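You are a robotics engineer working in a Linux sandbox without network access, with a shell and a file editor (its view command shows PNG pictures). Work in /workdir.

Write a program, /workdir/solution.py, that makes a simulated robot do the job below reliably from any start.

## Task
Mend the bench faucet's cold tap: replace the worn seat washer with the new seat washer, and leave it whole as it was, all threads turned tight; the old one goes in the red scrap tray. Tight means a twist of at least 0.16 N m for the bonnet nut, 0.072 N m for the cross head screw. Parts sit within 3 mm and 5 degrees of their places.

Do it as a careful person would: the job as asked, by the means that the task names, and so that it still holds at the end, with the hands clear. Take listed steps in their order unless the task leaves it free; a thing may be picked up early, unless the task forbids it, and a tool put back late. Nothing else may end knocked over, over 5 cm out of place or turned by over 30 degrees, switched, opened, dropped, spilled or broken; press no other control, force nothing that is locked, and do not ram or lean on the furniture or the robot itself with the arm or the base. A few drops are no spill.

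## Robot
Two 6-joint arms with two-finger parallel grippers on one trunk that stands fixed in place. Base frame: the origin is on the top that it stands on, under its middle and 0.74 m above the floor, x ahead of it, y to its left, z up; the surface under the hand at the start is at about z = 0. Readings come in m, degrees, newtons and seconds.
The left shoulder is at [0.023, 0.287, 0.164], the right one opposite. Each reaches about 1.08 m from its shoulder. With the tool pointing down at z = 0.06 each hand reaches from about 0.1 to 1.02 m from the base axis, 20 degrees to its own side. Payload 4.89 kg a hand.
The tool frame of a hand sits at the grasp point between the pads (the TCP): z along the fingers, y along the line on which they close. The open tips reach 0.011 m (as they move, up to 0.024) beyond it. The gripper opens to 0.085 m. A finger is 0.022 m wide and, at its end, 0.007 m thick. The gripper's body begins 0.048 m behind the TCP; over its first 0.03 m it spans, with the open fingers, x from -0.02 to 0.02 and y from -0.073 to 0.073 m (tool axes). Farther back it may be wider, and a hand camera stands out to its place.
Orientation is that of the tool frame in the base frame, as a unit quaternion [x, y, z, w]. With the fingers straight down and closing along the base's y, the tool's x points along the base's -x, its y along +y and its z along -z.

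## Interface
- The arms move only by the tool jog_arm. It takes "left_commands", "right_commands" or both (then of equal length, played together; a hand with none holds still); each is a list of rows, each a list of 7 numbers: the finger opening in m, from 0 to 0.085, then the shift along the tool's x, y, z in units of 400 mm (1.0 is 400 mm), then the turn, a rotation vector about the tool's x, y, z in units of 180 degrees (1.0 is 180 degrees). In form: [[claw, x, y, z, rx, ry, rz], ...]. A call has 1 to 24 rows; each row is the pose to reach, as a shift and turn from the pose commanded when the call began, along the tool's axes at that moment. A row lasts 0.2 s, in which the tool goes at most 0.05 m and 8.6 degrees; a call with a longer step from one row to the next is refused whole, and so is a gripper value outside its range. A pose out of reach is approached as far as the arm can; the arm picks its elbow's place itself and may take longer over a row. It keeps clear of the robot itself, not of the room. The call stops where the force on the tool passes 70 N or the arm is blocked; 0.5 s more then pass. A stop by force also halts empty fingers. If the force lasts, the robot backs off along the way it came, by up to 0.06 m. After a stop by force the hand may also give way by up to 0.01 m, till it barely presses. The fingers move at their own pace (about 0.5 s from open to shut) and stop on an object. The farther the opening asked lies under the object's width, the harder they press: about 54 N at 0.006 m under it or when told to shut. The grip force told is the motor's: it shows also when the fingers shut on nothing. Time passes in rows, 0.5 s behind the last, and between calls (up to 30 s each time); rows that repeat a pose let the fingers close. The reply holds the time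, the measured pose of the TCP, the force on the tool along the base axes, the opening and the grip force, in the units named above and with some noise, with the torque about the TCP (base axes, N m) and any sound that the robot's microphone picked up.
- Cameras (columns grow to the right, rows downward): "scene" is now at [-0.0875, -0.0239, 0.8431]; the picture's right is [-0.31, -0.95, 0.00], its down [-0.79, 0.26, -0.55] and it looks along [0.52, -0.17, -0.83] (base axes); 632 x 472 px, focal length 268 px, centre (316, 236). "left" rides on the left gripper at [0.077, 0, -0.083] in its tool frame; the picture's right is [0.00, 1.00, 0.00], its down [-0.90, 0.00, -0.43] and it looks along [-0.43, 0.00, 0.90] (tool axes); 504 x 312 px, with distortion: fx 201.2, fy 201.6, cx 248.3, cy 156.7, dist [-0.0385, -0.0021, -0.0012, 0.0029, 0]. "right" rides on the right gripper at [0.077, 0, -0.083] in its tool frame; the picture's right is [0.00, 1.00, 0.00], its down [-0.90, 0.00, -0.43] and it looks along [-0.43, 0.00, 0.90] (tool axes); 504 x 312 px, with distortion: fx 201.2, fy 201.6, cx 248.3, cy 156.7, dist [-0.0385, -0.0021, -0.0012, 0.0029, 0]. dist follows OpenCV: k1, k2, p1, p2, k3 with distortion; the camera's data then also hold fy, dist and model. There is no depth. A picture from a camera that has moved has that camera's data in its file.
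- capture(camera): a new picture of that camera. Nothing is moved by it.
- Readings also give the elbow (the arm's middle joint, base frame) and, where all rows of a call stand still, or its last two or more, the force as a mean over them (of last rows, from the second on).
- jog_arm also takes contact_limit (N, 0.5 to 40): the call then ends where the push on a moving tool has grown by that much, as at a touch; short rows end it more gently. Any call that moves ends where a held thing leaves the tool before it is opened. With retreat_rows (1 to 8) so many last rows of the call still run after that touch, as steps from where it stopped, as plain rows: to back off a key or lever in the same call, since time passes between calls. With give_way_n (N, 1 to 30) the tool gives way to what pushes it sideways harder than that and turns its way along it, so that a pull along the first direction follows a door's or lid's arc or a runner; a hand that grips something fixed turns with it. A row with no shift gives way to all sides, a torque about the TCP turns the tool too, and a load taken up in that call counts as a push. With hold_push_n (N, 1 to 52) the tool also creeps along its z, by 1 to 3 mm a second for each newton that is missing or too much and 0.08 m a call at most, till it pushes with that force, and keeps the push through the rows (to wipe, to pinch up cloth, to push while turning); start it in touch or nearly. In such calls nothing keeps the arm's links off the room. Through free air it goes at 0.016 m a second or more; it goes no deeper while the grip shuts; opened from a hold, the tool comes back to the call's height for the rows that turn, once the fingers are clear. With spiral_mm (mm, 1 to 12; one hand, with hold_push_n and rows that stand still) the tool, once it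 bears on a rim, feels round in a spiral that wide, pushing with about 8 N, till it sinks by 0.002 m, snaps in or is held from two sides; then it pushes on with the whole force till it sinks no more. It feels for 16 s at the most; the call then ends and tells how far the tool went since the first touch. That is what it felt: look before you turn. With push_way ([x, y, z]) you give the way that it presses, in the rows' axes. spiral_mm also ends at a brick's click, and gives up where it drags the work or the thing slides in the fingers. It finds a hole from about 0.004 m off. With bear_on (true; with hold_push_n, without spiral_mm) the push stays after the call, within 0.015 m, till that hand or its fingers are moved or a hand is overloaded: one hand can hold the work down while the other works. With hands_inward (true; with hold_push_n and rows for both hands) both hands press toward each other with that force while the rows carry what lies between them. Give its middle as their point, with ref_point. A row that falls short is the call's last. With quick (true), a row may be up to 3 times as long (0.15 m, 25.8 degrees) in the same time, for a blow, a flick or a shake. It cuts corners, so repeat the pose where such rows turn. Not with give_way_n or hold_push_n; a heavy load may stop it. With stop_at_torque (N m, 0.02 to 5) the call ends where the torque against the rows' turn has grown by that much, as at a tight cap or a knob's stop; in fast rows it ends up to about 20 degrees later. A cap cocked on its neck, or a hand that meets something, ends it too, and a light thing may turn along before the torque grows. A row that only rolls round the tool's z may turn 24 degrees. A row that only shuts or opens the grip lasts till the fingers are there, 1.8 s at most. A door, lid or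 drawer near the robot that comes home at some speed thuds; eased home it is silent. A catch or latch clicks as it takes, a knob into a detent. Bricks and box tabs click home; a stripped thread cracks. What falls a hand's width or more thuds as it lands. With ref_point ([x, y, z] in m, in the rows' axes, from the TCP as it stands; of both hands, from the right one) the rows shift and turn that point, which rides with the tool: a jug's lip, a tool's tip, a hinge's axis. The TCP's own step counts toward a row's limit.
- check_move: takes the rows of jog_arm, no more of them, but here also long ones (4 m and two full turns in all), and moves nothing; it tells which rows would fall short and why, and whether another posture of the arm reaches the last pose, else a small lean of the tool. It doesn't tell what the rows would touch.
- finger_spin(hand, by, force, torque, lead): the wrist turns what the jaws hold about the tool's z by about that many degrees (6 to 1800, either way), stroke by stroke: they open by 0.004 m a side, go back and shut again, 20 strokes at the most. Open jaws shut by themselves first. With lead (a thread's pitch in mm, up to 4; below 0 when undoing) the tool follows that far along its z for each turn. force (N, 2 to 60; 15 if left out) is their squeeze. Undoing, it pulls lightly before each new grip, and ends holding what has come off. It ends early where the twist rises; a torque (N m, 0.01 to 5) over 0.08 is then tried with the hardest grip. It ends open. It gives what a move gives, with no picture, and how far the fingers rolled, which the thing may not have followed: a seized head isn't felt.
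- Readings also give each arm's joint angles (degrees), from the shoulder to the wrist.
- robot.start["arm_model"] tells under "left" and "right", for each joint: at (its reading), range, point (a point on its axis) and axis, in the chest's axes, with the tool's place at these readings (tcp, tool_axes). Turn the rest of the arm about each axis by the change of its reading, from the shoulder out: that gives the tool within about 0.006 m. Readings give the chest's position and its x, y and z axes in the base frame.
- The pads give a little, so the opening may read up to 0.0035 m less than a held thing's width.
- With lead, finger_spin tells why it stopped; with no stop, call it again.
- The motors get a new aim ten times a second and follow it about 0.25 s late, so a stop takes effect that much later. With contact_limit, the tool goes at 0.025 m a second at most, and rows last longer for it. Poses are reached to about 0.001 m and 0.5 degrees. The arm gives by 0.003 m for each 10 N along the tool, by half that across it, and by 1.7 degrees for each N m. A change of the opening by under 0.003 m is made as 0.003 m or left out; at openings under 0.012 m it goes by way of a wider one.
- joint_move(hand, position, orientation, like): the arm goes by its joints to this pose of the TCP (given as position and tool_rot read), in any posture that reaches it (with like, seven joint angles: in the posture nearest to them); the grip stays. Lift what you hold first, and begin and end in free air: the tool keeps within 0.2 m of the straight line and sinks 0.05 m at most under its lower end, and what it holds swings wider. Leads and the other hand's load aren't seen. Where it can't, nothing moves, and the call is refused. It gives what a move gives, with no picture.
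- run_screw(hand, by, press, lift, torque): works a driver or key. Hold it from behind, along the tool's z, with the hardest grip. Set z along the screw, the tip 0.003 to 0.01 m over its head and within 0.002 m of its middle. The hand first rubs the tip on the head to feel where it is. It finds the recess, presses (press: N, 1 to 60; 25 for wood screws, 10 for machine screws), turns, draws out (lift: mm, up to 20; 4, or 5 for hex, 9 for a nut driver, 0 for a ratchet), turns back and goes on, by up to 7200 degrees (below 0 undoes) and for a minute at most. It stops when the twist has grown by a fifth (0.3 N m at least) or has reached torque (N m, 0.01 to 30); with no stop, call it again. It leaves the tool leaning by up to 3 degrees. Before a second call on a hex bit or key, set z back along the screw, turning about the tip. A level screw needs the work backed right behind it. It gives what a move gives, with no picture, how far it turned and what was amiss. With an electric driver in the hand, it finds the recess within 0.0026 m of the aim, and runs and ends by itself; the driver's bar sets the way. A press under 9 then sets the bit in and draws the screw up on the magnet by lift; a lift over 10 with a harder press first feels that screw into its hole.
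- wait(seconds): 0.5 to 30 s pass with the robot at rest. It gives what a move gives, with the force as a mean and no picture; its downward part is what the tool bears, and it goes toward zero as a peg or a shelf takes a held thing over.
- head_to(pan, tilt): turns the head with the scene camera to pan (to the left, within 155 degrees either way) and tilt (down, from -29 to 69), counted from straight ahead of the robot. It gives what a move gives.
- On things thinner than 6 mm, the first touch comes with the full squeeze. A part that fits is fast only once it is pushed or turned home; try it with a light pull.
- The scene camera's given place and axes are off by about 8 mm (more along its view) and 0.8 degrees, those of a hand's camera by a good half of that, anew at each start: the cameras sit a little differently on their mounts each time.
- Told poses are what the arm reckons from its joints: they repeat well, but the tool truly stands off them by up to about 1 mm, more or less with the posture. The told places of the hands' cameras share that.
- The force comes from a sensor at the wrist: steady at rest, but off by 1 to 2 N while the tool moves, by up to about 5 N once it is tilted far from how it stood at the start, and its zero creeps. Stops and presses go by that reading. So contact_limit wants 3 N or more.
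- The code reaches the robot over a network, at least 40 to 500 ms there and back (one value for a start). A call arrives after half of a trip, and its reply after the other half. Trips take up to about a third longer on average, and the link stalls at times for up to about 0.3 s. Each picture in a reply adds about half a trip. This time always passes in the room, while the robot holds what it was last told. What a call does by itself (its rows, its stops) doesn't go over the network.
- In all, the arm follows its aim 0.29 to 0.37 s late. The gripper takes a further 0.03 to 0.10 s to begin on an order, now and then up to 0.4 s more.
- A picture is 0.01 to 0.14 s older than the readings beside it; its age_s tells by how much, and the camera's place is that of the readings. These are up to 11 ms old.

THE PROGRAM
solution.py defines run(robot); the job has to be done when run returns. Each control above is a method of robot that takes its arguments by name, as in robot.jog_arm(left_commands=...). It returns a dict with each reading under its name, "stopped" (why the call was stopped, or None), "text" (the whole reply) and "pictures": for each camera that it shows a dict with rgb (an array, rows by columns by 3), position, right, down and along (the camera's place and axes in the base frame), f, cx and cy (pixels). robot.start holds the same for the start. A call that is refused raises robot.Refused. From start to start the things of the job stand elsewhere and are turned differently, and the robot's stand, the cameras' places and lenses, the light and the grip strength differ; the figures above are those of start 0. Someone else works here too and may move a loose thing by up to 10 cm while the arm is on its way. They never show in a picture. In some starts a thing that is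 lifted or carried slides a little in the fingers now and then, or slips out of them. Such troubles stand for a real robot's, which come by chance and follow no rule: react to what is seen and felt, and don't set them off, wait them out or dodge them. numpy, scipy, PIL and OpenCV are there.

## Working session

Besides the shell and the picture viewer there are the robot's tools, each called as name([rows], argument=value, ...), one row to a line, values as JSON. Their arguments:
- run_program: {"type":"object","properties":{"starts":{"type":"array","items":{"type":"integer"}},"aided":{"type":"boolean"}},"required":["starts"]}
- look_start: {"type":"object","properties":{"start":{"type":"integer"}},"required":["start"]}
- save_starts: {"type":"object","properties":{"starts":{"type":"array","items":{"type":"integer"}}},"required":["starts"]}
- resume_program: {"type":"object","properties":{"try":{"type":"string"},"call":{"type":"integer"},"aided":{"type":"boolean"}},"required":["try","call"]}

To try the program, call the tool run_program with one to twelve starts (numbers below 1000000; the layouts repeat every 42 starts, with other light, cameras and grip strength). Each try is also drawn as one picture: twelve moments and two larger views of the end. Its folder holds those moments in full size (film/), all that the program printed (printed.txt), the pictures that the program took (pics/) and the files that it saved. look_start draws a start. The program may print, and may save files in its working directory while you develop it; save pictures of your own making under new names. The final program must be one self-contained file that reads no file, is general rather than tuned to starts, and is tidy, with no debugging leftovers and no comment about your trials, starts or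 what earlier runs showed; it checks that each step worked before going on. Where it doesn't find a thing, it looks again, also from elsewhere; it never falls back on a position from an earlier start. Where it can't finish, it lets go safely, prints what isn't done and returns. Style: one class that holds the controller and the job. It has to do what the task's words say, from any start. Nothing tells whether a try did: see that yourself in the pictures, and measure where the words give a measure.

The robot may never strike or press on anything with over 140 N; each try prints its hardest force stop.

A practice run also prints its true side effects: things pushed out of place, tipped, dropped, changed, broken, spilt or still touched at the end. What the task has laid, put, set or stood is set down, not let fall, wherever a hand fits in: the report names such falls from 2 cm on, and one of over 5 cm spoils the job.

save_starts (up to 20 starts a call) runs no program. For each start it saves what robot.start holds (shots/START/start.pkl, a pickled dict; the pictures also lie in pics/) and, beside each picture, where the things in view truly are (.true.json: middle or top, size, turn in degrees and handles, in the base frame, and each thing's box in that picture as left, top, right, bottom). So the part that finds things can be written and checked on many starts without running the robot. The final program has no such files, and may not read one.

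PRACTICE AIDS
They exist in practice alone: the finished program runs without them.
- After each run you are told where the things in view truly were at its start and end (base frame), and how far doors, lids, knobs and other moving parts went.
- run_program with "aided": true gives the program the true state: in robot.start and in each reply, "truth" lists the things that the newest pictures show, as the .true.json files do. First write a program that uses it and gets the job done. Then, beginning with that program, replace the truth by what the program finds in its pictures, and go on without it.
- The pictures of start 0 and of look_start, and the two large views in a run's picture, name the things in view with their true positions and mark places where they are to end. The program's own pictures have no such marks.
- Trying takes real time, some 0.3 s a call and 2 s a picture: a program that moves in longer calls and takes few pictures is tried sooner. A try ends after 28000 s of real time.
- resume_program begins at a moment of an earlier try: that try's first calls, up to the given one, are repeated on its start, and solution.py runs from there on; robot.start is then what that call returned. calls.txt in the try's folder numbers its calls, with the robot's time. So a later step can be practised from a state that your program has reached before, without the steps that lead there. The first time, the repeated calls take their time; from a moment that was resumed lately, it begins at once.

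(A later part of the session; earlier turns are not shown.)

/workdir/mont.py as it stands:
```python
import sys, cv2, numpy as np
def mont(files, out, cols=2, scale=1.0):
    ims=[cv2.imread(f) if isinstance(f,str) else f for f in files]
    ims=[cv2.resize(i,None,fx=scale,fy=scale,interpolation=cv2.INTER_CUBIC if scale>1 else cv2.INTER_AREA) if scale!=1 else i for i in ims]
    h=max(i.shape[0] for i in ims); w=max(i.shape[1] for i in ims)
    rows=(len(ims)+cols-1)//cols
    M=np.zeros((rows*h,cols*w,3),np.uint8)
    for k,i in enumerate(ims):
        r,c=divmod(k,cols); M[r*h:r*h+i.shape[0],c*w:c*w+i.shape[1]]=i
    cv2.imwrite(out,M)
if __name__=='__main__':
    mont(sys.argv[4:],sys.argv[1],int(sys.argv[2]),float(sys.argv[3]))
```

View /workdir/v/m.png

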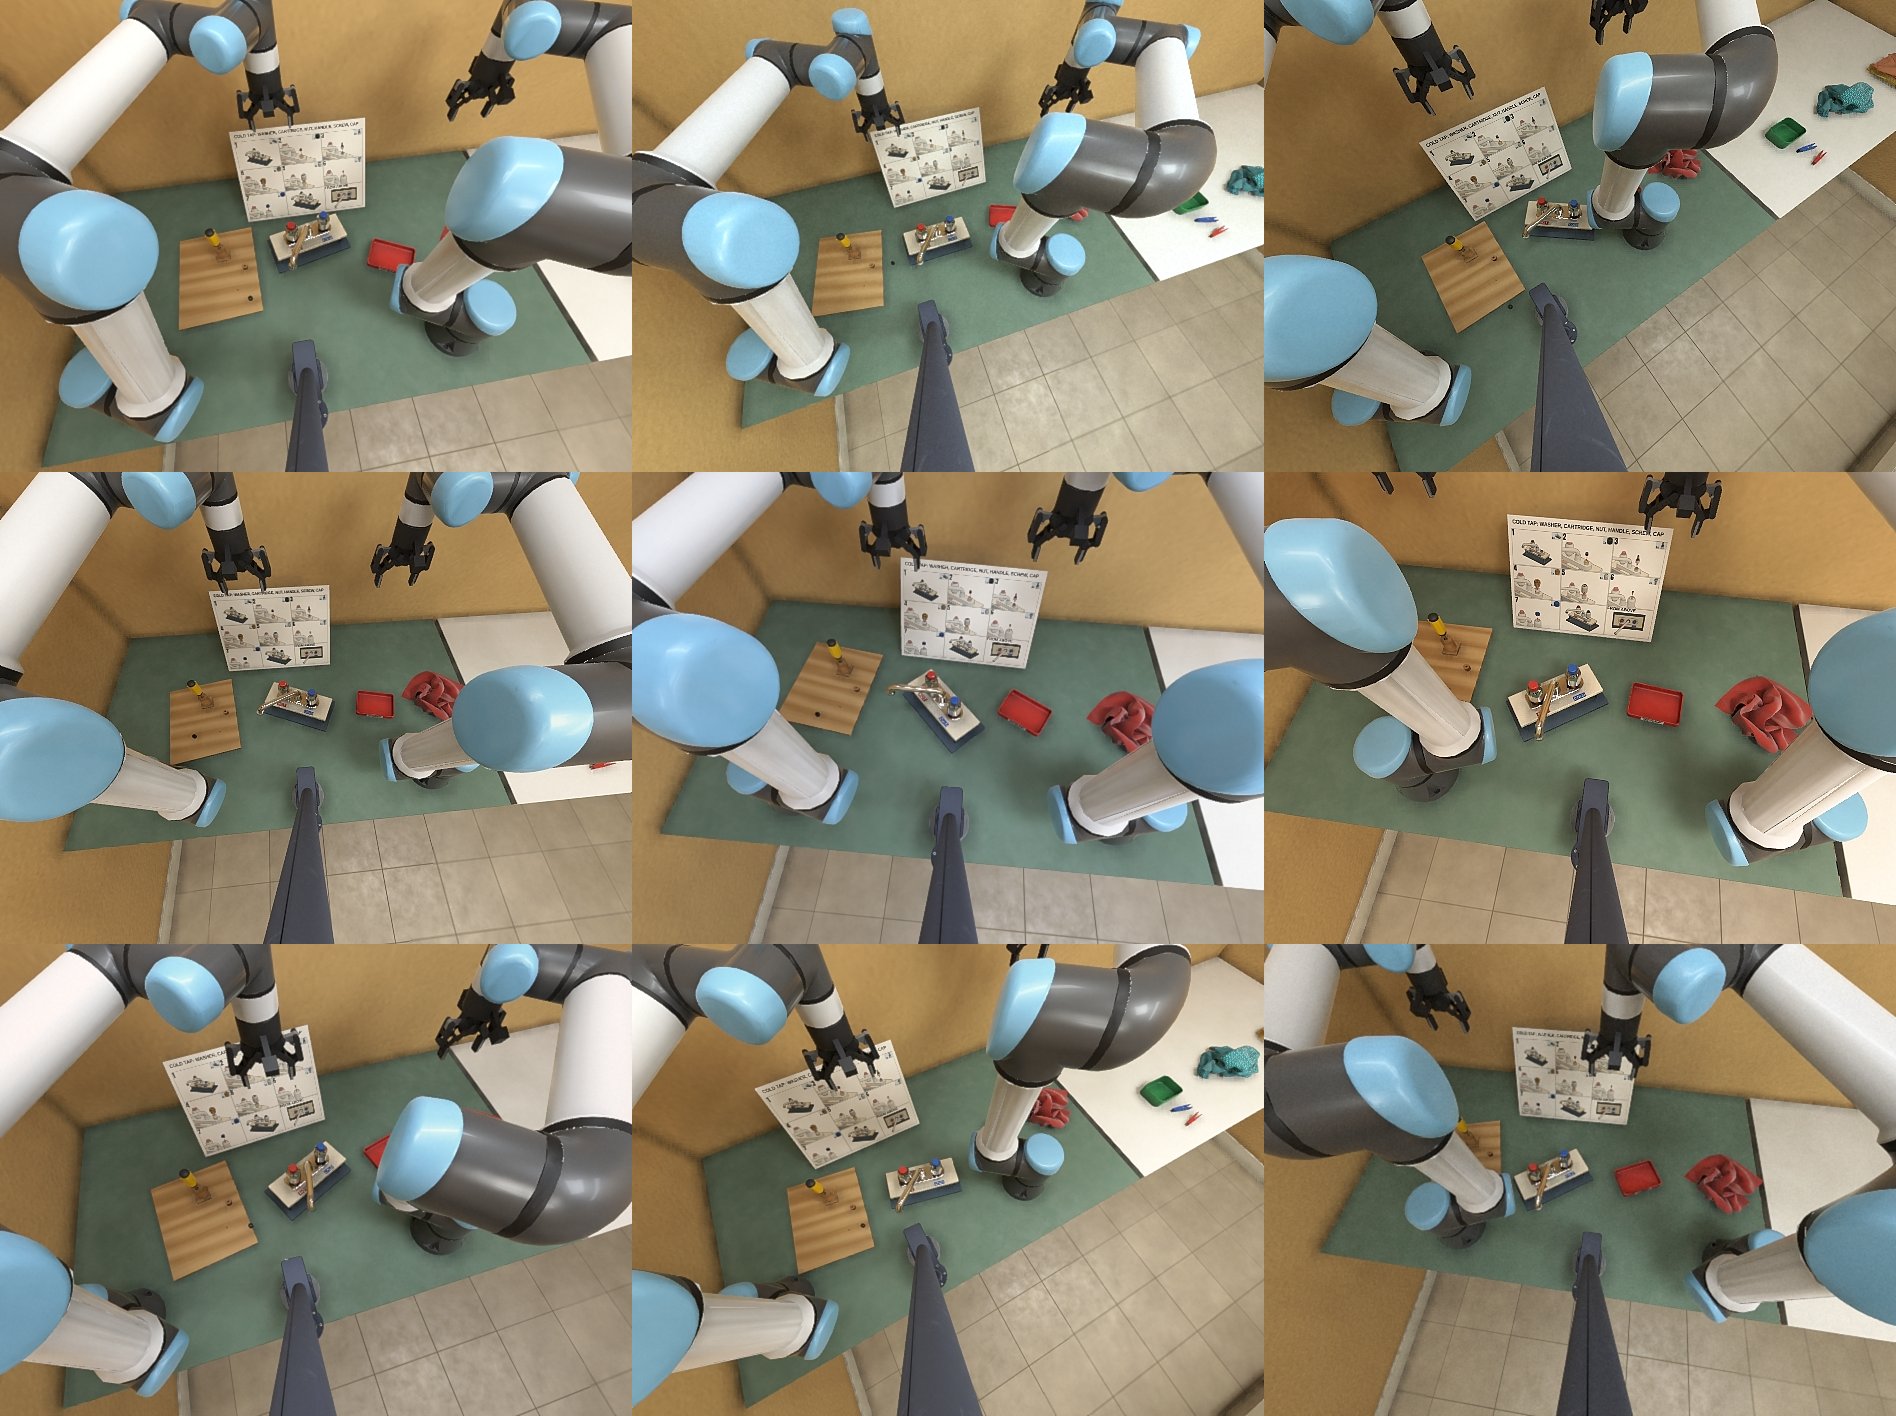

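save_starts(starts=[20,21,22,23,24,25,26,27,28,29,30,31,32,33,34,35,36,37,38,39])

```text
shots/20: start.pkl, pics/000_scene.true.json, pics/000_right.true.json, pics/000_left.true.json
shots/21: start.pkl, pics/000_scene.true.json, pics/000_right.true.json, pics/000_left.true.json
shots/22: start.pkl, pics/000_scene.true.json, pics/000_right.true.json, pics/000_left.true.json
shots/23: start.pkl, pics/000_scene.true.json, pics/000_right.true.json, pics/000_left.true.json
shots/24: start.pkl, pics/000_scene.true.json, pics/000_right.true.json, pics/000_left.true.json
shots/25: start.pkl, pics/000_scene.true.json, pics/000_right.true.json, pics/000_left.true.json
shots/26: start.pkl, pics/000_scene.true.json, pics/000_right.true.json, pics/000_left.true.json
shots/27: start.pkl, pics/000_scene.true.json, pics/000_right.true.json, pics/000_left.true.json
shots/28: start.pkl, pics/000_scene.true.json, pics/000_right.true.json, pics/000_left.true.json
shots/29: start.pkl, pics/000_scene.true.json, pics/000_right.true.json, pics/000_left.true.json
shots/30: start.pkl, pics/000_scene.true.json, pics/000_right.true.json, pics/000_left.true.json
shots/31: start.pkl, pics/000_scene.true.json, pics/000_right.true.json, pics/000_left.true.json
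shots/32: start.pkl, pics/000_scene.true.json, pics/000_right.true.json, pics/000_left.true.json
shots/33: start.pkl, pics/000_scene.true.json, pics/000_right.true.json, pics/000_left.true.json
shots/34: start.pkl, pics/000_scene.true.json, pics/000_right.true.json, pics/000_left.true.json
shots/35: start.pkl, pics/000_scene.true.json, pics/000_right.true.json, pics/000_left.true.json
shots/36: start.pkl, pics/000_scene.true.json, pics/000_right.true.json, pics/000_left.true.json
shots/37: start.pkl, pics/000_scene.true.json, pics/000_right.true.json, pics/000_left.true.json
shots/38: start.pkl, pics/000_scene.true.json, pics/000_right.true.json, pics/000_left.true.json
shots/39: start.pkl, pics/000_scene.true.json, pics/000_right.true.json, pics/000_left.true.json
```

save_starts(starts=[40,41])

```text
shots/40: start.pkl, pics/000_scene.true.json, pics/000_right.true.json, pics/000_left.true.json
shots/41: start.pkl, pics/000_scene.true.json, pics/000_right.true.json, pics/000_left.true.json
```

```bash
cd /workdir; cat > tab.py <<'EOF'
import json,pickle
for s in range(42):
    T={}
    for c in ('scene','left','right'):
        for o in json.load(open(f'shots/{s}/pics/000_{c}.true.json'))['things']: T[o['name']]=o
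    def g(n):
        o=T.get(n)
        if not o: return ' '*20
        return '%6.3f %6.3f %5.0f '%(o['centre'][0],o['centre'][1],o.get('yaw',0))
    extra=[n for n in T if n not in ('bench faucet','fluted cold handle','blue button cap','scrap','faucet leaflet','short cross screwdriver','red scrap tray','faucet parts board','new seat washer','red shop towel')]
    print('%2d'%s,'H',g('fluted cold handle'),'S',g('short cross screwdriver'),'B',g('faucet parts board'),'W',g('new seat washer'),'T',g('red scrap tray'),'L',g('faucet leaflet'),extra)
EOF
python3 tab.py
```

```text
 0 H  0.291 -0.002   -82  S  0.389  0.340   -87  B  0.327  0.357   -87  W                      T  0.316 -0.243   -65  L  0.616 -0.011   -86  []
 1 H  0.409 -0.110   -77  S  0.400  0.221   -86  B                      W                      T                      L  0.617 -0.075   -90  []
 2 H  0.310 -0.152   -89  S  0.352  0.210   -99  B                      W                      T  0.329 -0.403  -112  L  0.621 -0.181   -88  []
 3 H  0.224 -0.231  -128  S  0.320  0.138   -89  B                      W                      T                      L  0.525 -0.143   -90  []
 4 H  0.308 -0.040  -114  S  0.376  0.357   -80  B                      W  0.240  0.387    81  T  0.310 -0.283  -103  L  0.616  0.075   -90  []
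 5 H  0.289  0.011  -137  S  0.445  0.379   -98  B  0.387  0.407   -98  W                      T  0.340 -0.205  -120  L  0.614 -0.009   -92  []
 6 H  0.319  0.089   -56  S  0.423  0.468   -90  B  0.362  0.487   -90  W                      T  0.318 -0.134   -96  L  0.624  0.096   -90  []
 7 H  0.338 -0.154   -63  S  0.358  0.215   -81  B                      W  0.218  0.090   100  T  0.339 -0.388   -73  L  0.610 -0.012   -85  []
 8 H  0.416 -0.080   -76  S  0.376  0.261   -94  B                      W                      T  0.338 -0.338  -113  L  0.625 -0.075   -90  []
 9 H  0.206 -0.150  -103  S  0.315  0.206   -97  B                      W  0.171  0.141    90  T                      L  0.548  0.014   -90  []
10 H  0.291  0.117   -54  S  0.368  0.480   -74  B  0.304  0.482   -74  W  0.205  0.394    97  T  0.306 -0.132   -63  L  0.623  0.133   -88  []
11 H  0.244 -0.210   -78  S  0.324  0.135   -90  B                      W                      T  0.244 -0.456  -108  L  0.515 -0.215   -90  []
12 H  0.310  0.034   -61  S  0.396  0.371   -85  B  0.333  0.385   -85  W                      T  0.298 -0.240   -69  L  0.623  0.051   -91  []
13 H  0.282 -0.212  -109  S  0.409  0.190   -86  B                      W                      T                      L  0.629 -0.217   -89  []
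14 H  0.393 -0.077   -70  S  0.369  0.241   -96  B  0.310  0.267   -96  W                      T  0.298 -0.352  -124  L  0.621 -0.025   -90  []
15 H  0.235 -0.062   -83  S  0.361  0.291   -90  B                      W                      T                      L  0.581 -0.002   -90  []
16 H  0.364 -0.142   -96  S  0.365  0.199   -84  B                      W                      T                      L  0.571 -0.166   -90  []
17 H  0.414 -0.050   -89  S  0.415  0.312   -94  B                      W  0.211  0.312    93  T  0.333 -0.288  -110  L  0.625  0.040   -90  []
18 H  0.283 -0.240  -124  S  0.347  0.126  -101  B  0.291  0.157  -101  W                      T  0.345 -0.460   -91  L  0.625 -0.160   -90  []
19 H  0.297  0.038   -74  S  0.399  0.418   -91  B  0.338  0.439   -91  W                      T                      L  0.567  0.080   -90  []
20 H  0.404 -0.181   -86  S  0.410  0.143   -92  B  0.349  0.164   -92  W                      T                      L  0.632 -0.150   -90  []
21 H  0.314  0.174   -52  S  0.363  0.529   -94  B                      W  0.188  0.442   172  T  0.253 -0.083  -120  L  0.576  0.221   -91  []
22 H  0.315 -0.159   -52  S  0.399  0.180   -83  B                      W  0.214  0.115   -72  T  0.320 -0.429  -100  L  0.616 -0.133   -92  []
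23 H  0.303  0.017   -70  S  0.428  0.380   -99  B  0.371  0.409   -99  W                      T  0.336 -0.266  -116  L  0.618  0.029   -87  []
24 H  0.342 -0.226   -81  S  0.394  0.147  -101  B                      W                      T                      L  0.625 -0.160   -90  []
25 H  0.282  0.001   -81  S  0.425  0.372   -91  B  0.364  0.392   -91  W                      T                      L  0.624  0.019   -91  []
26 H  0.241 -0.156  -111  S  0.344  0.201   -96  B                      W                      T                      L  0.565 -0.171   -92  []
27 H  0.259 -0.193  -104  S  0.366  0.130   -89  B  0.304  0.148   -89  W                      T  0.299 -0.386   -63  L  0.578 -0.200   -89  []
28 H  0.356 -0.195   -66  S  0.351  0.159   -93  B                      W                      T  0.322 -0.485   -83  L  0.620 -0.185   -88  []
29 H  0.291 -0.108   -64  S  0.422  0.288   -91  B                      W                      T  0.336 -0.357   -74  L  0.614 -0.058   -94  []
30 H  0.339 -0.242   -91  S  0.320  0.122   -88  B                      W                      T                      L  0.573 -0.146   -87  []
31 H  0.251  0.006  -130  S  0.352  0.401   -91  B                      W                      T  0.288 -0.216  -112  L  0.566  0.067   -86  []
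32 H  0.316  0.106   -79  S  0.395  0.470   -99  B                      W                      T  0.323 -0.180  -103  L  0.625  0.140   -90  []
33 H  0.335  0.091   -89  S  0.422  0.479   -92  B  0.361  0.501   -92  W  0.250  0.448    -1  T  0.312 -0.186   -86  L  0.626  0.116   -89  []
34 H  0.327 -0.078   -50  S  0.407  0.280   -81  B                      W                      T  0.336 -0.368   -66  L  0.625 -0.060   -90  []
35 H  0.313  0.096   -65  S  0.419  0.478   -95  B  0.359  0.503   -95  W                      T                      L  0.625  0.140   -90  []
36 H  0.340  0.119   -63  S  0.415  0.443   -92  B  0.354  0.464   -92  W                      T  0.317 -0.157  -121  L  0.623  0.128   -90  []
37 H  0.401 -0.128   -95  S  0.341  0.220   -96  B                      W                      T  0.294 -0.309   -55  L  0.622 -0.044   -91  []
38 H  0.302 -0.066   -86  S  0.361  0.291   -90  B                      W                      T                      L  0.575 -0.010   -90  []
39 H  0.402  0.117   -65  S  0.371  0.442   -84  B  0.308  0.455   -84  W                      T  0.297 -0.121   -77  L  0.623  0.097   -91  []
40 H  0.281 -0.033   -79  S  0.376  0.343   -84  B                      W  0.186  0.277   -30  T  0.299 -0.283  -104  L  0.623  0.012   -88  []
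41 H  0.241 -0.200  -120  S  0.384  0.158   -98  B                      W  0.196  0.187    13  T  0.318 -0.473  -104  L  0.617 -0.170   -94  []
```

```bash
cd /workdir; cat > lib0.py <<'EOF'
import numpy as np, cv2, pickle, time
from scipy.spatial.transform import Rotation as Rot
def down(yaw):
    return Rot.from_euler('z',yaw,degrees=True).as_matrix()@np.diag([-1.,1,-1])
class X:
    def __init__(s,robot):
        s.r=robot; s.last=robot.start; s.n=0
        s.p={h:np.array(s.last[h+'_position']) for h in ('left','right')}
        s.R={h:Rot.from_quat(s.last[h+'_tool_rot']).as_matrix() for h in ('left','right')}
        s.g={h:min(0.085,s.last[h+'_finger_gap']) for h in ('left','right')}
    def sync(s,h):
        s.p[h]=np.array(s.last[h+'_position']); s.R[h]=Rot.from_quat(s.last[h+'_tool_rot']).as_matrix()
    def show(s,h,tag=''):
        l=s.last
        print(tag,'t',l['time_s'],'p',l[h+'_position'],'q',l[h+'_tool_rot'],'F',l[h+'_force'],'T',l[h+'_torque'],'gap',l[h+'_finger_gap'],'gf',l[h+'_gripper_force'],'stop',l['stopped'])
    def go(s,h,p=None,R=None,g=None,step=0.04,hold=0,**kw):
        p=s.p[h] if p is None else np.array(p,float); R=s.R[h] if R is None else R
        if g is not None: s.g[h]=g
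        while True:
            d=s.R[h].T@(p-s.p[h]); rv=Rot.from_matrix(s.R[h].T@R).as_rotvec()
            n=max(1,int(np.ceil(max(np.linalg.norm(d)/step,np.degrees(np.linalg.norm(rv))/8))))
            m=min(n,24-hold)
            rows=[[s.g[h],*(d*k/n/0.4),*(rv*k/n/np.pi)] for k in range(1,m+1)]
            if m==n: rows+= [rows[-1]]*hold
            rows=[[float(v) for v in r] for r in rows]
            s.last=s.r.jog_arm(**{h+'_commands':rows},**kw)
            if s.last['stopped']:
                s.sync(h); return s.last
            s.p[h]=s.p[h]+s.R[h]@d*m/n; s.R[h]=s.R[h]@Rot.from_rotvec(rv*m/n).as_matrix()
            if m==n: return s.last
    def pic(s,cam,name):
        t=s.r.capture(camera=cam)
        p=t['pictures'][cam]
        cv2.imwrite(f'x_{name}.png',p['rgb'][:,:,::-1])
        pickle.dump(t,open(f'x_{name}.pkl','wb'))
        return t
    def aim(s,h,target,dist,yaw=0,pitch=0):
        "camera looks at target from dist; pitch tilts the tool about its y"
        R=down(yaw)@Rot.from_euler('y',pitch,degrees=True).as_matrix()
        c=np.array(target)-dist*(R@np.array([-0.43,0,0.903]))
        return c-R@np.array([0.077,0,-0.083]),R
EOF
cat lib0.py > solution.py; cat >> solution.py <<'EOF'
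def run(robot):
    x=X(robot)
    print([t for t in robot.start.get('truth',[])])
    h='left'
    x.go('right',[0.45,-0.45,0.4])
    print(x.last['text']); print(x.last.keys(), x.last['pictures'].keys())
    # leaflet
    for i,(y,z) in enumerate([(0.09,0.19),(-0.1,0.19),(-0.1,0.08),(0.09,0.08)]):
        tx=0.53+z*0.62
        p,R=x.aim(h,[tx,y-0.011,z],0.165,0,-15)
        x.go(h,p,R); x.show(h)
        x.pic(h,f'leaf{i}')
    x.go(h,[0.4,0.1,0.32],down(0))
    H=np.array([0.291,-0.002,0.12])
    for i,(yaw,pitch,d) in enumerate([(0,0,0.17),(90,0,0.17),(-90,0,0.17),(0,25,0.25)]):
        p,R=x.aim(h,H,d,yaw,pitch)
        x.go(h,p,R); x.show(h)
        t=x.pic(h,f'tap{i}')
    print(t['text']); print(t['truth'])
    x.go(h,[0.35,0.2,0.32],down(0))
    B=np.array([0.327,0.357,0.0])
    for i,(tg,yaw,pitch,d) in enumerate([(B,0,25,0.36),([0.389,0.34,0.07],0,0,0.24),([0.389,0.34,0.07],-90,0,0.24),([0.3,0.25,0.02],0,0,0.17),([0.25,0.33,0.02],0,0,0.17)]):
        p,R=x.aim(h,tg,d,yaw,pitch)
        x.go(h,[p[0],p[1],max(p[2],x.p[h][2])],R); x.go(h,p,R); x.show(h)
        t=x.pic(h,f'board{i}')
        print(t['truth'])
        x.go(h,[p[0],p[1],0.25])
EOF
```

```text
(no output)
```

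run_program(starts=[0], aided=true)

```text
start 0: the program ran to its end; ended at 50 s after 39 calls; force stops 0; side effects: none; picture: runs/004_start0/film.png
truly, at the start (base frame, m): bench faucet middle [0.255, 0.044, 0.077], turned -82.0 degrees; fluted cold handle middle [0.291, -0.002, 0.116], turned -82.0 degrees; blue button cap middle [0.291, -0.002, 0.144], turned -82.0 degrees; scrap top [0.316, -0.243, 0.004], turned -65.0 degrees; faucet leaflet middle [0.616, -0.011, 0.133], turned -86.0 degrees; short cross screwdriver middle [0.389, 0.34, 0.086], turned -87.0 degrees; red scrap tray middle [0.316, -0.243, 0.011], turned -65.0 degrees; faucet parts board middle [0.327, 0.357, 0.03], turned -87.0 degrees
truly, at the end (base frame, m): bench faucet middle [0.255, 0.044, 0.077], turned -82.0 degrees; new seat washer middle [0.196, 0.218, 0.007], turned 3.0 degrees; fluted cold handle middle [0.291, -0.002, 0.116], turned -82.0 degrees; blue button cap middle [0.291, -0.002, 0.144], turned -82.0 degrees; scrap top [0.316, -0.243, 0.004], turned -65.0 degrees; short cross screwdriver middle [0.389, 0.34, 0.086], turned -87.0 degrees; faucet parts board middle [0.327, 0.357, 0.03], turned -87.0 degrees; red shop towel middle [0.323, -0.524, 0.018], its own corners [[0.279, -0.515, 0.001], [0.243, -0.582, 0.015], [0.361, -0.673, 0.003], [0.341, -0.397, 0.001]], 33% lying open
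'size': [0.04, 0.04, 0.048], 'yaw': -82.0, 'tilt': 0, 'foot_top_z': [0.092, 0.14]}, {'name': 'blue button cap', 'centre': [0.291, -0.002, 0.144], 'size': [0.022, 0.022, 0.014], 'yaw': -82.0, 'tilt': 0, 'foot_top_z': [0.137, 0.15]}, {'name': 'scrap', 'top': [0.316, -0.243, 0.004], 'size': [0.134, 0.094], 'yaw': -65.0}, {'name': 'short cross screwdriver', 'centre': [0.389, 0.34, 0.086], 'size': [0.03, 0.027, 0.137], 'yaw': -87.0, 'tilt': 1, 'foot_top_z': [0.017, 0.154]}, {'name': 'faucet parts board', 'centre': [0.327, 0.357, 0.03], 'size': [0.24, 0.3, 0.059], 'yaw': -87.0, 'tilt': 0, 'foot_top_z': [0.0, 0.059]}, {'name': 'faucet leaflet', 'centre': [0.617, -0.011, 0.133], 'size': [0.42, 0.193, 0.265], 'yaw': -86.0, 'tilt': 0, 'foot_top_z': [0.0, 0.265]}, {'name': 'red shop towel', 'centre': [0.323, -0.524, 0.018], 'corners': [[0.224, -0.544, 0.01], [0.361, -0.673, 0.003], [0.449, -0.527, 0.002], [0.341, -0.397, 0.001]], 'top_z': 0.06, 'own_corners': [[0.279, -0.515, 0.001], [0.243, -0.582, 0.015], [0.361, -0.673, 0.003], [0.341, -0.397, 0.001]], 'lies_open': 0.33}]
 t 48.5 p [0.254, 0.3297, 0.1146] q [0.001, 1.0, 0.0, 0.0] F [0.6, 0.3, 0.6] T [-0.04, 0.09, 0.01] gap 0.0852 gf 0.0 stop None
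[{'name': 'bench faucet', 'centre': [0.255, 0.044, 0.077], 'size': [0.25, 0.188, 0.155], 'yaw': -82.0, 'tilt': 0, 'foot_top_z': [0.0, 0.155]}, {'name': 'new seat washer', 'centre': [0.196, 0.218, 0.007], 'size': [0.014, 0.014, 0.011], 'yaw': 3.0, 'tilt': 90, 'foot_top_z': [-0.001, 0.015]}, {'name': 'fluted cold handle', 'centre': [0.291, -0.002, 0.116], 'size': [0.04, 0.04, 0.048], 'yaw': -82.0, 'tilt': 0, 'foot_top_z': [0.092, 0.14]}, {'name': 'blue button cap', 'centre': [0.291, -0.002, 0.144], 'size': [0.022, 0.022, 0.014], 'yaw': -82.0, 'tilt': 0, 'foot_top_z': [0.137, 0.15]}, {'name': 'scrap', 'top': [0.316, -0.243, 0.004], 'size': [0.134, 0.094], 'yaw': -65.0}, {'name': 'faucet parts board', 'centre': [0.327, 0.357, 0.03], 'size': [0.24, 0.3, 0.059], 'yaw': -87.0, 'tilt': 0, 'foot_top_z': [0.0, 0.059]}, {'name': 'short cross screwdriver', 'centre': [0.389, 0.34, 0.086], 'size': [0.03, 0.027, 0.137], 'yaw': -87.0, 'tilt': 1, 'foot_top_z': [0.017, 0.154]}, {'name': 'red shop towel', 'centre': [0.323, -0.524, 0.018], 'corners': [[0.224, -0.544, 0.01], [0.361, -0.673, 0.003], [0.449, -0.527, 0.002], [0.341, -0.397, 0.001]], 'top_z': 0.06, 'own_corners': [[0.279, -0.515, 0.001], [0.243, -0.582, 0.015], [0.361, -0.673, 0.003], [0.341, -0.397, 0.001]], 'lies_open': 0.33}]
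```

```bash
cd /workdir; ls runs/004_start0 runs/004_start0/pics | head -80; cat runs/004_start0/calls.txt | cut -c1-150 | head -20; cut -c1-400 runs/004_start0/printed.txt | head -60
```

```text
runs/004_start0:
calls.txt
film
film.png
pics
printed.txt
solution.py
x_board0.pkl
x_board0.png
x_board1.pkl
x_board1.png
x_board2.pkl
x_board2.png
x_board3.pkl
x_board3.png
x_board4.pkl
x_board4.png
x_leaf0.pkl
x_leaf0.png
x_leaf1.pkl
x_leaf1.png
x_leaf2.pkl
x_leaf2.png
x_leaf3.pkl
x_leaf3.png
x_tap0.pkl
x_tap0.png
x_tap1.pkl
x_tap1.png
x_tap2.pkl
x_tap2.png
x_tap3.pkl
x_tap3.png

runs/004_start0/pics:
000_left.json
000_left.png
000_right.json
000_right.png
000_scene.json
000_scene.png
003_left.json
003_left.png
006_left.json
006_left.png
008_left.json
008_left.png
010_left.json
010_left.png
014_left.json
014_left.png
016_left.json
016_left.png
019_left.json
019_left.png
021_left.json
021_left.png
026_left.json
026_left.png
031_left.json
031_left.png
036_left.json
036_left.png
041_left.json
041_left.png
046_left.json
046_left.png
1 2.1 s jog_arm
2 3.6 s jog_arm
3 3.6 s capture
4 5.5 s jog_arm
5 5.6 s capture
6 7.1 s jog_arm
7 7.2 s capture
8 8.9 s jog_arm
9 9.0 s capture
10 11.1 s jog_arm
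11 12.8 s jog_arm
12 12.9 s capture
13 16.0 s jog_arm
14 16.1 s capture
15 21.4 s jog_arm
16 21.4 s capture
17 24.6 s jog_arm
18 24.6 s capture
19 26.6 s jog_arm
20 28.1 s jog_arm
[{'name': 'bench faucet', 'centre': [0.255, 0.044, 0.077], 'size': [0.25, 0.188, 0.155], 'yaw': -82.0, 'tilt': 0, 'foot_top_z': [0.0, 0.155]}, {'name': 'fluted cold handle', 'centre': [0.291, -0.002, 0.116], 'size': [0.04, 0.04, 0.048], 'yaw': -82.0, 'tilt': 0, 'foot_top_z': [0.092, 0.14]}, {'name': 'blue button cap', 'centre': [0.291, -0.002, 0.144], 'size': [0.022, 0.022, 0.014], 'yaw': -82.0, '
time_s: 2.1
left_position: [0.5417, 0.1464, 0.3194]
left_tool_rot: [0.0, 1.0, -0.001, 0.0]
left_force: [0.3, 0.0, 0.1]
left_torque: [-0.01, 0.04, -0.01]
left_finger_gap: 0.0852
left_gripper_force: 0.0
left_joint angles: [15.6, 6.2, 0.0, 87.5, 93.7, 89.9, 15.6]
left_elbow: [0.1019, 0.401, 0.587]
right_position: [0.4497, -0.4498, 0.3996]
right_tool_rot: [0.001, 1.0, 0.003, 0.001]
right_force: [0.8, -0.2, -0.5]
right_torque: [0.03, 0.15, 0.0]
right_finger_gap: 0.0852
right_gripper_force: 0.2
right_joint angles: [-24.6, -16.3, 0.0, 96.0, 79.7, 89.7, -24.6]
right_elbow: [-0.0449, -0.364, 0.572]
right joints allow a turn about the tool's z of: [200.0, -150.0]
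chest position: [0.0001, 0.0002, 0.164]
chest axes: [[1.0, -0.0001, 0.0], [0.0001, 1.0, 0.0], [0.0, 0.0, 1.0]]
head pan, tilt: [-18.3, 56.5]
dict_keys(['stopped', 'text', 'time_s', 'left_position', 'left_tool_rot', 'left_force', 'left_torque', 'left_finger_gap', 'left_gripper_force', 'left_joint angles', 'left_elbow', 'right_position', 'right_tool_rot', 'right_force', 'right_torque', 'right_finger_gap', 'right_gripper_force', 'right_joint angles', 'right_elbow', "right joints allow a turn about the tool's z of", 'chest position', 'ches
 t 3.6 p [0.636, 0.0791, 0.255] q [-0.001, 0.992, -0.001, 0.128] F [1.0, 0.0, -0.4] T [0.0, 0.16, 0.02] gap 0.0852 gf 0.0 stop None
 t 5.5 p [0.6366, -0.1115, 0.2553] q [-0.001, 0.992, -0.001, 0.13] F [0.8, 0.4, 0.2] T [-0.06, 0.14, -0.01] gap 0.0852 gf 0.1 stop None
 t 7.1 p [0.5684, -0.111, 0.1455] q [-0.001, 0.991, -0.002, 0.131] F [1.3, -0.1, 0.7] T [0.02, 0.23, 0.01] gap 0.0852 gf 0.0 stop None
 t 8.9 p [0.568, 0.0793, 0.1452] q [-0.001, 0.992, -0.003, 0.13] F [0.0, 0.1, 0.6] T [-0.01, 0.02, 0.02] gap 0.0852 gf 0.2 stop None
 t 12.8 p [0.2944, -0.0019, 0.1901] q [-0.001, 1.0, 0.001, 0.001] F [1.5, -0.4, 1.2] T [0.06, 0.21, 0.0] gap 0.0852 gf 0.0 stop None
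 t 16.0 p [0.291, 0.0014, 0.1902] q [0.707, -0.707, 0.0, 0.0] F [0.6, -0.1, 0.5] T [0.03, 0.1, 0.0] gap 0.0852 gf 0.1 stop None
 t 21.4 p [0.2908, -0.0062, 0.1905] q [0.708, 0.707, -0.001, 0.0] F [1.3, -0.4, -0.1] T [0.05, 0.19, 0.0] gap 0.0852 gf 0.0 stop None
 t 24.6 p [0.3242, -0.0019, 0.2625] q [-0.001, 0.976, 0.001, -0.216] F [1.4, 0.2, -0.1] T [-0.04, 0.17, -0.01] gap 0.0852 gf 0.1 stop None
taken
[{'name': 'bench faucet', 'centre': [0.255, 0.044, 0.077], 'size': [0.25, 0.188, 0.155], 'yaw': -82.0, 'tilt': 0, 'foot_top_z': [0.0, 0.155]}, {'name': 'new seat washer', 'centre': [0.196, 0.218, 0.007], 'size': [0.014, 0.014, 0.011], 'yaw': 3.0, 'tilt': 90, 'foot_top_z': [-0.001, 0.015]}, {'name': 'fluted cold handle', 'centre': [0.291, -0.002, 0.116], 'size': [0.04, 0.04, 0.048], 'yaw': -82.0, '
 t 29.2 p [0.3584, 0.3565, 0.2514] q [0.002, 0.976, 0.0, -0.217] F [1.1, -0.6, 0.0] T [0.07, 0.11, -0.03] gap 0.0852 gf 0.1 stop None
[{'name': 'bench faucet', 'centre': [0.255, 0.044, 0.077], 'size': [0.25, 0.188, 0.155], 'yaw': -82.0, 'tilt': 0, 'foot_top_z': [0.0, 0.155]}, {'name': 'new seat washer', 'centre': [0.196, 0.218, 0.007], 'size': [0.014, 0.014, 0.011], 'yaw': 3.0, 'tilt': 90, 'foot_top_z': [-0.001, 0.015]}, {'name': 'fluted cold handle', 'centre': [0.291, -0.002, 0.116], 'size': [0.04, 0.04, 0.048], 'yaw': -82.0, '
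 t 32.7 p [0.3631, 0.3398, 0.2037] q [0.001, 1.0, 0.001, 0.0] F [0.3, -0.3, 0.6] T [0.05, 0.06, 0.0] gap 0.0852 gf 0.0 stop None
[{'name': 'bench faucet', 'centre': [0.255, 0.044, 0.077], 'size': [0.25, 0.188, 0.155], 'yaw': -82.0, 'tilt': 0, 'foot_top_z': [0.0, 0.155]}, {'name': 'fluted cold handle', 'centre': [0.291, -0.002, 0.116], 'size': [0.04, 0.04, 0.048], 'yaw': -82.0, 'tilt': 0, 'foot_top_z': [0.092, 0.14]}, {'name': 'blue button cap', 'centre': [0.291, -0.002, 0.144], 'size': [0.022, 0.022, 0.014], 'yaw': -82.0, '
 t 38.2 p [0.3887, 0.3657, 0.2032] q [0.707, 0.707, -0.003, -0.001] F [0.8, -0.7, 0.4] T [0.11, 0.11, 0.0] gap 0.0852 gf 0.1 stop None
[{'name': 'bench faucet', 'centre': [0.255, 0.044, 0.077], 'size': [0.25, 0.188, 0.155], 'yaw': -82.0, 'tilt': 0, 'foot_top_z': [0.0, 0.155]}, {'name': 'new seat washer', 'centre': [0.196, 0.218, 0.007], 'size': [0.014, 0.014, 0.011], 'yaw': 3.0, 'tilt': 90, 'foot_top_z': [-0.001, 0.015]}, {'name': 'fluted cold handle', 'centre': [0.291, -0.002, 0.116], 'size': [0.04, 0.04, 0.048], 'yaw': -82.0, '
 t 44.1 p [0.3033, 0.2503, 0.0901] q [0.001, 1.0, 0.001, -0.001] F [0.9, -0.4, 0.6] T [0.06, 0.14, 0.01] gap 0.0852 gf 0.1 stop None
[{'name': 'bench faucet', 'centre': [0.255, 0.044, 0.077], 'size': [0.25, 0.188, 0.155], 'yaw': -82.0, 'tilt': 0, 'foot_top_z': [0.0, 0.155]}, {'name': 'new seat washer', 'centre': [0.196, 0.218, 0.007], 'size': [0.014, 0.014, 0.011], 'yaw': 3.0, 'tilt': 90, 'foot_top_z': [-0.001, 0.015]}, {'name': 'fluted cold handle', 'centre': [0.291, -0.002, 0.116], 'size': [0.04, 0.04, 0.048], 'yaw': -82.0, '
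 t 48.5 p [0.254, 0.3297, 0.1146] q [0.001, 1.0, 0.0, 0.0] F [0.6, 0.3, 0.6] T [-0.04, 0.09, 0.01] gap 0.0852 gf 0.0 stop None
[{'name': 'bench faucet', 'centre': [0.255, 0.044, 0.077], 'size': [0.25, 0.188, 0.155], 'yaw': -82.0, 'tilt': 0, 'foot_top_z': [0.0, 0.155]}, {'name': 'new seat washer', 'centre': [0.196, 0.218, 0.007], 'size': [0.014, 0.014, 0.011], 'yaw': 3.0, 'tilt': 90, 'foot_top_z': [-0.001, 0.015]}, {'name': 'fluted cold handle', 'centre': [0.291, -0.002, 0.116], 'size': [0.04, 0.04, 0.048], 'yaw': -82.0, '
```

```bash
cd /workdir; python3 -c "
import cv2
from mont import mont
mont([cv2.imread(f'runs/004_start0/x_leaf{i}.png')[::-1,::-1].copy() for i in (0,1,3,2)],'v/m.png',2,2)
mont([cv2.imread(f'runs/004_start0/x_tap{i}.png')[::-1,::-1].copy() for i in (0,1,2,3)],'v/m2.png',2,2)
mont([cv2.imread(f'runs/004_start0/x_board{i}.png')[::-1,::-1].copy() for i in (0,1,2,3)],'v/m3.png',2,2)
"
```

```text
(no output)
```

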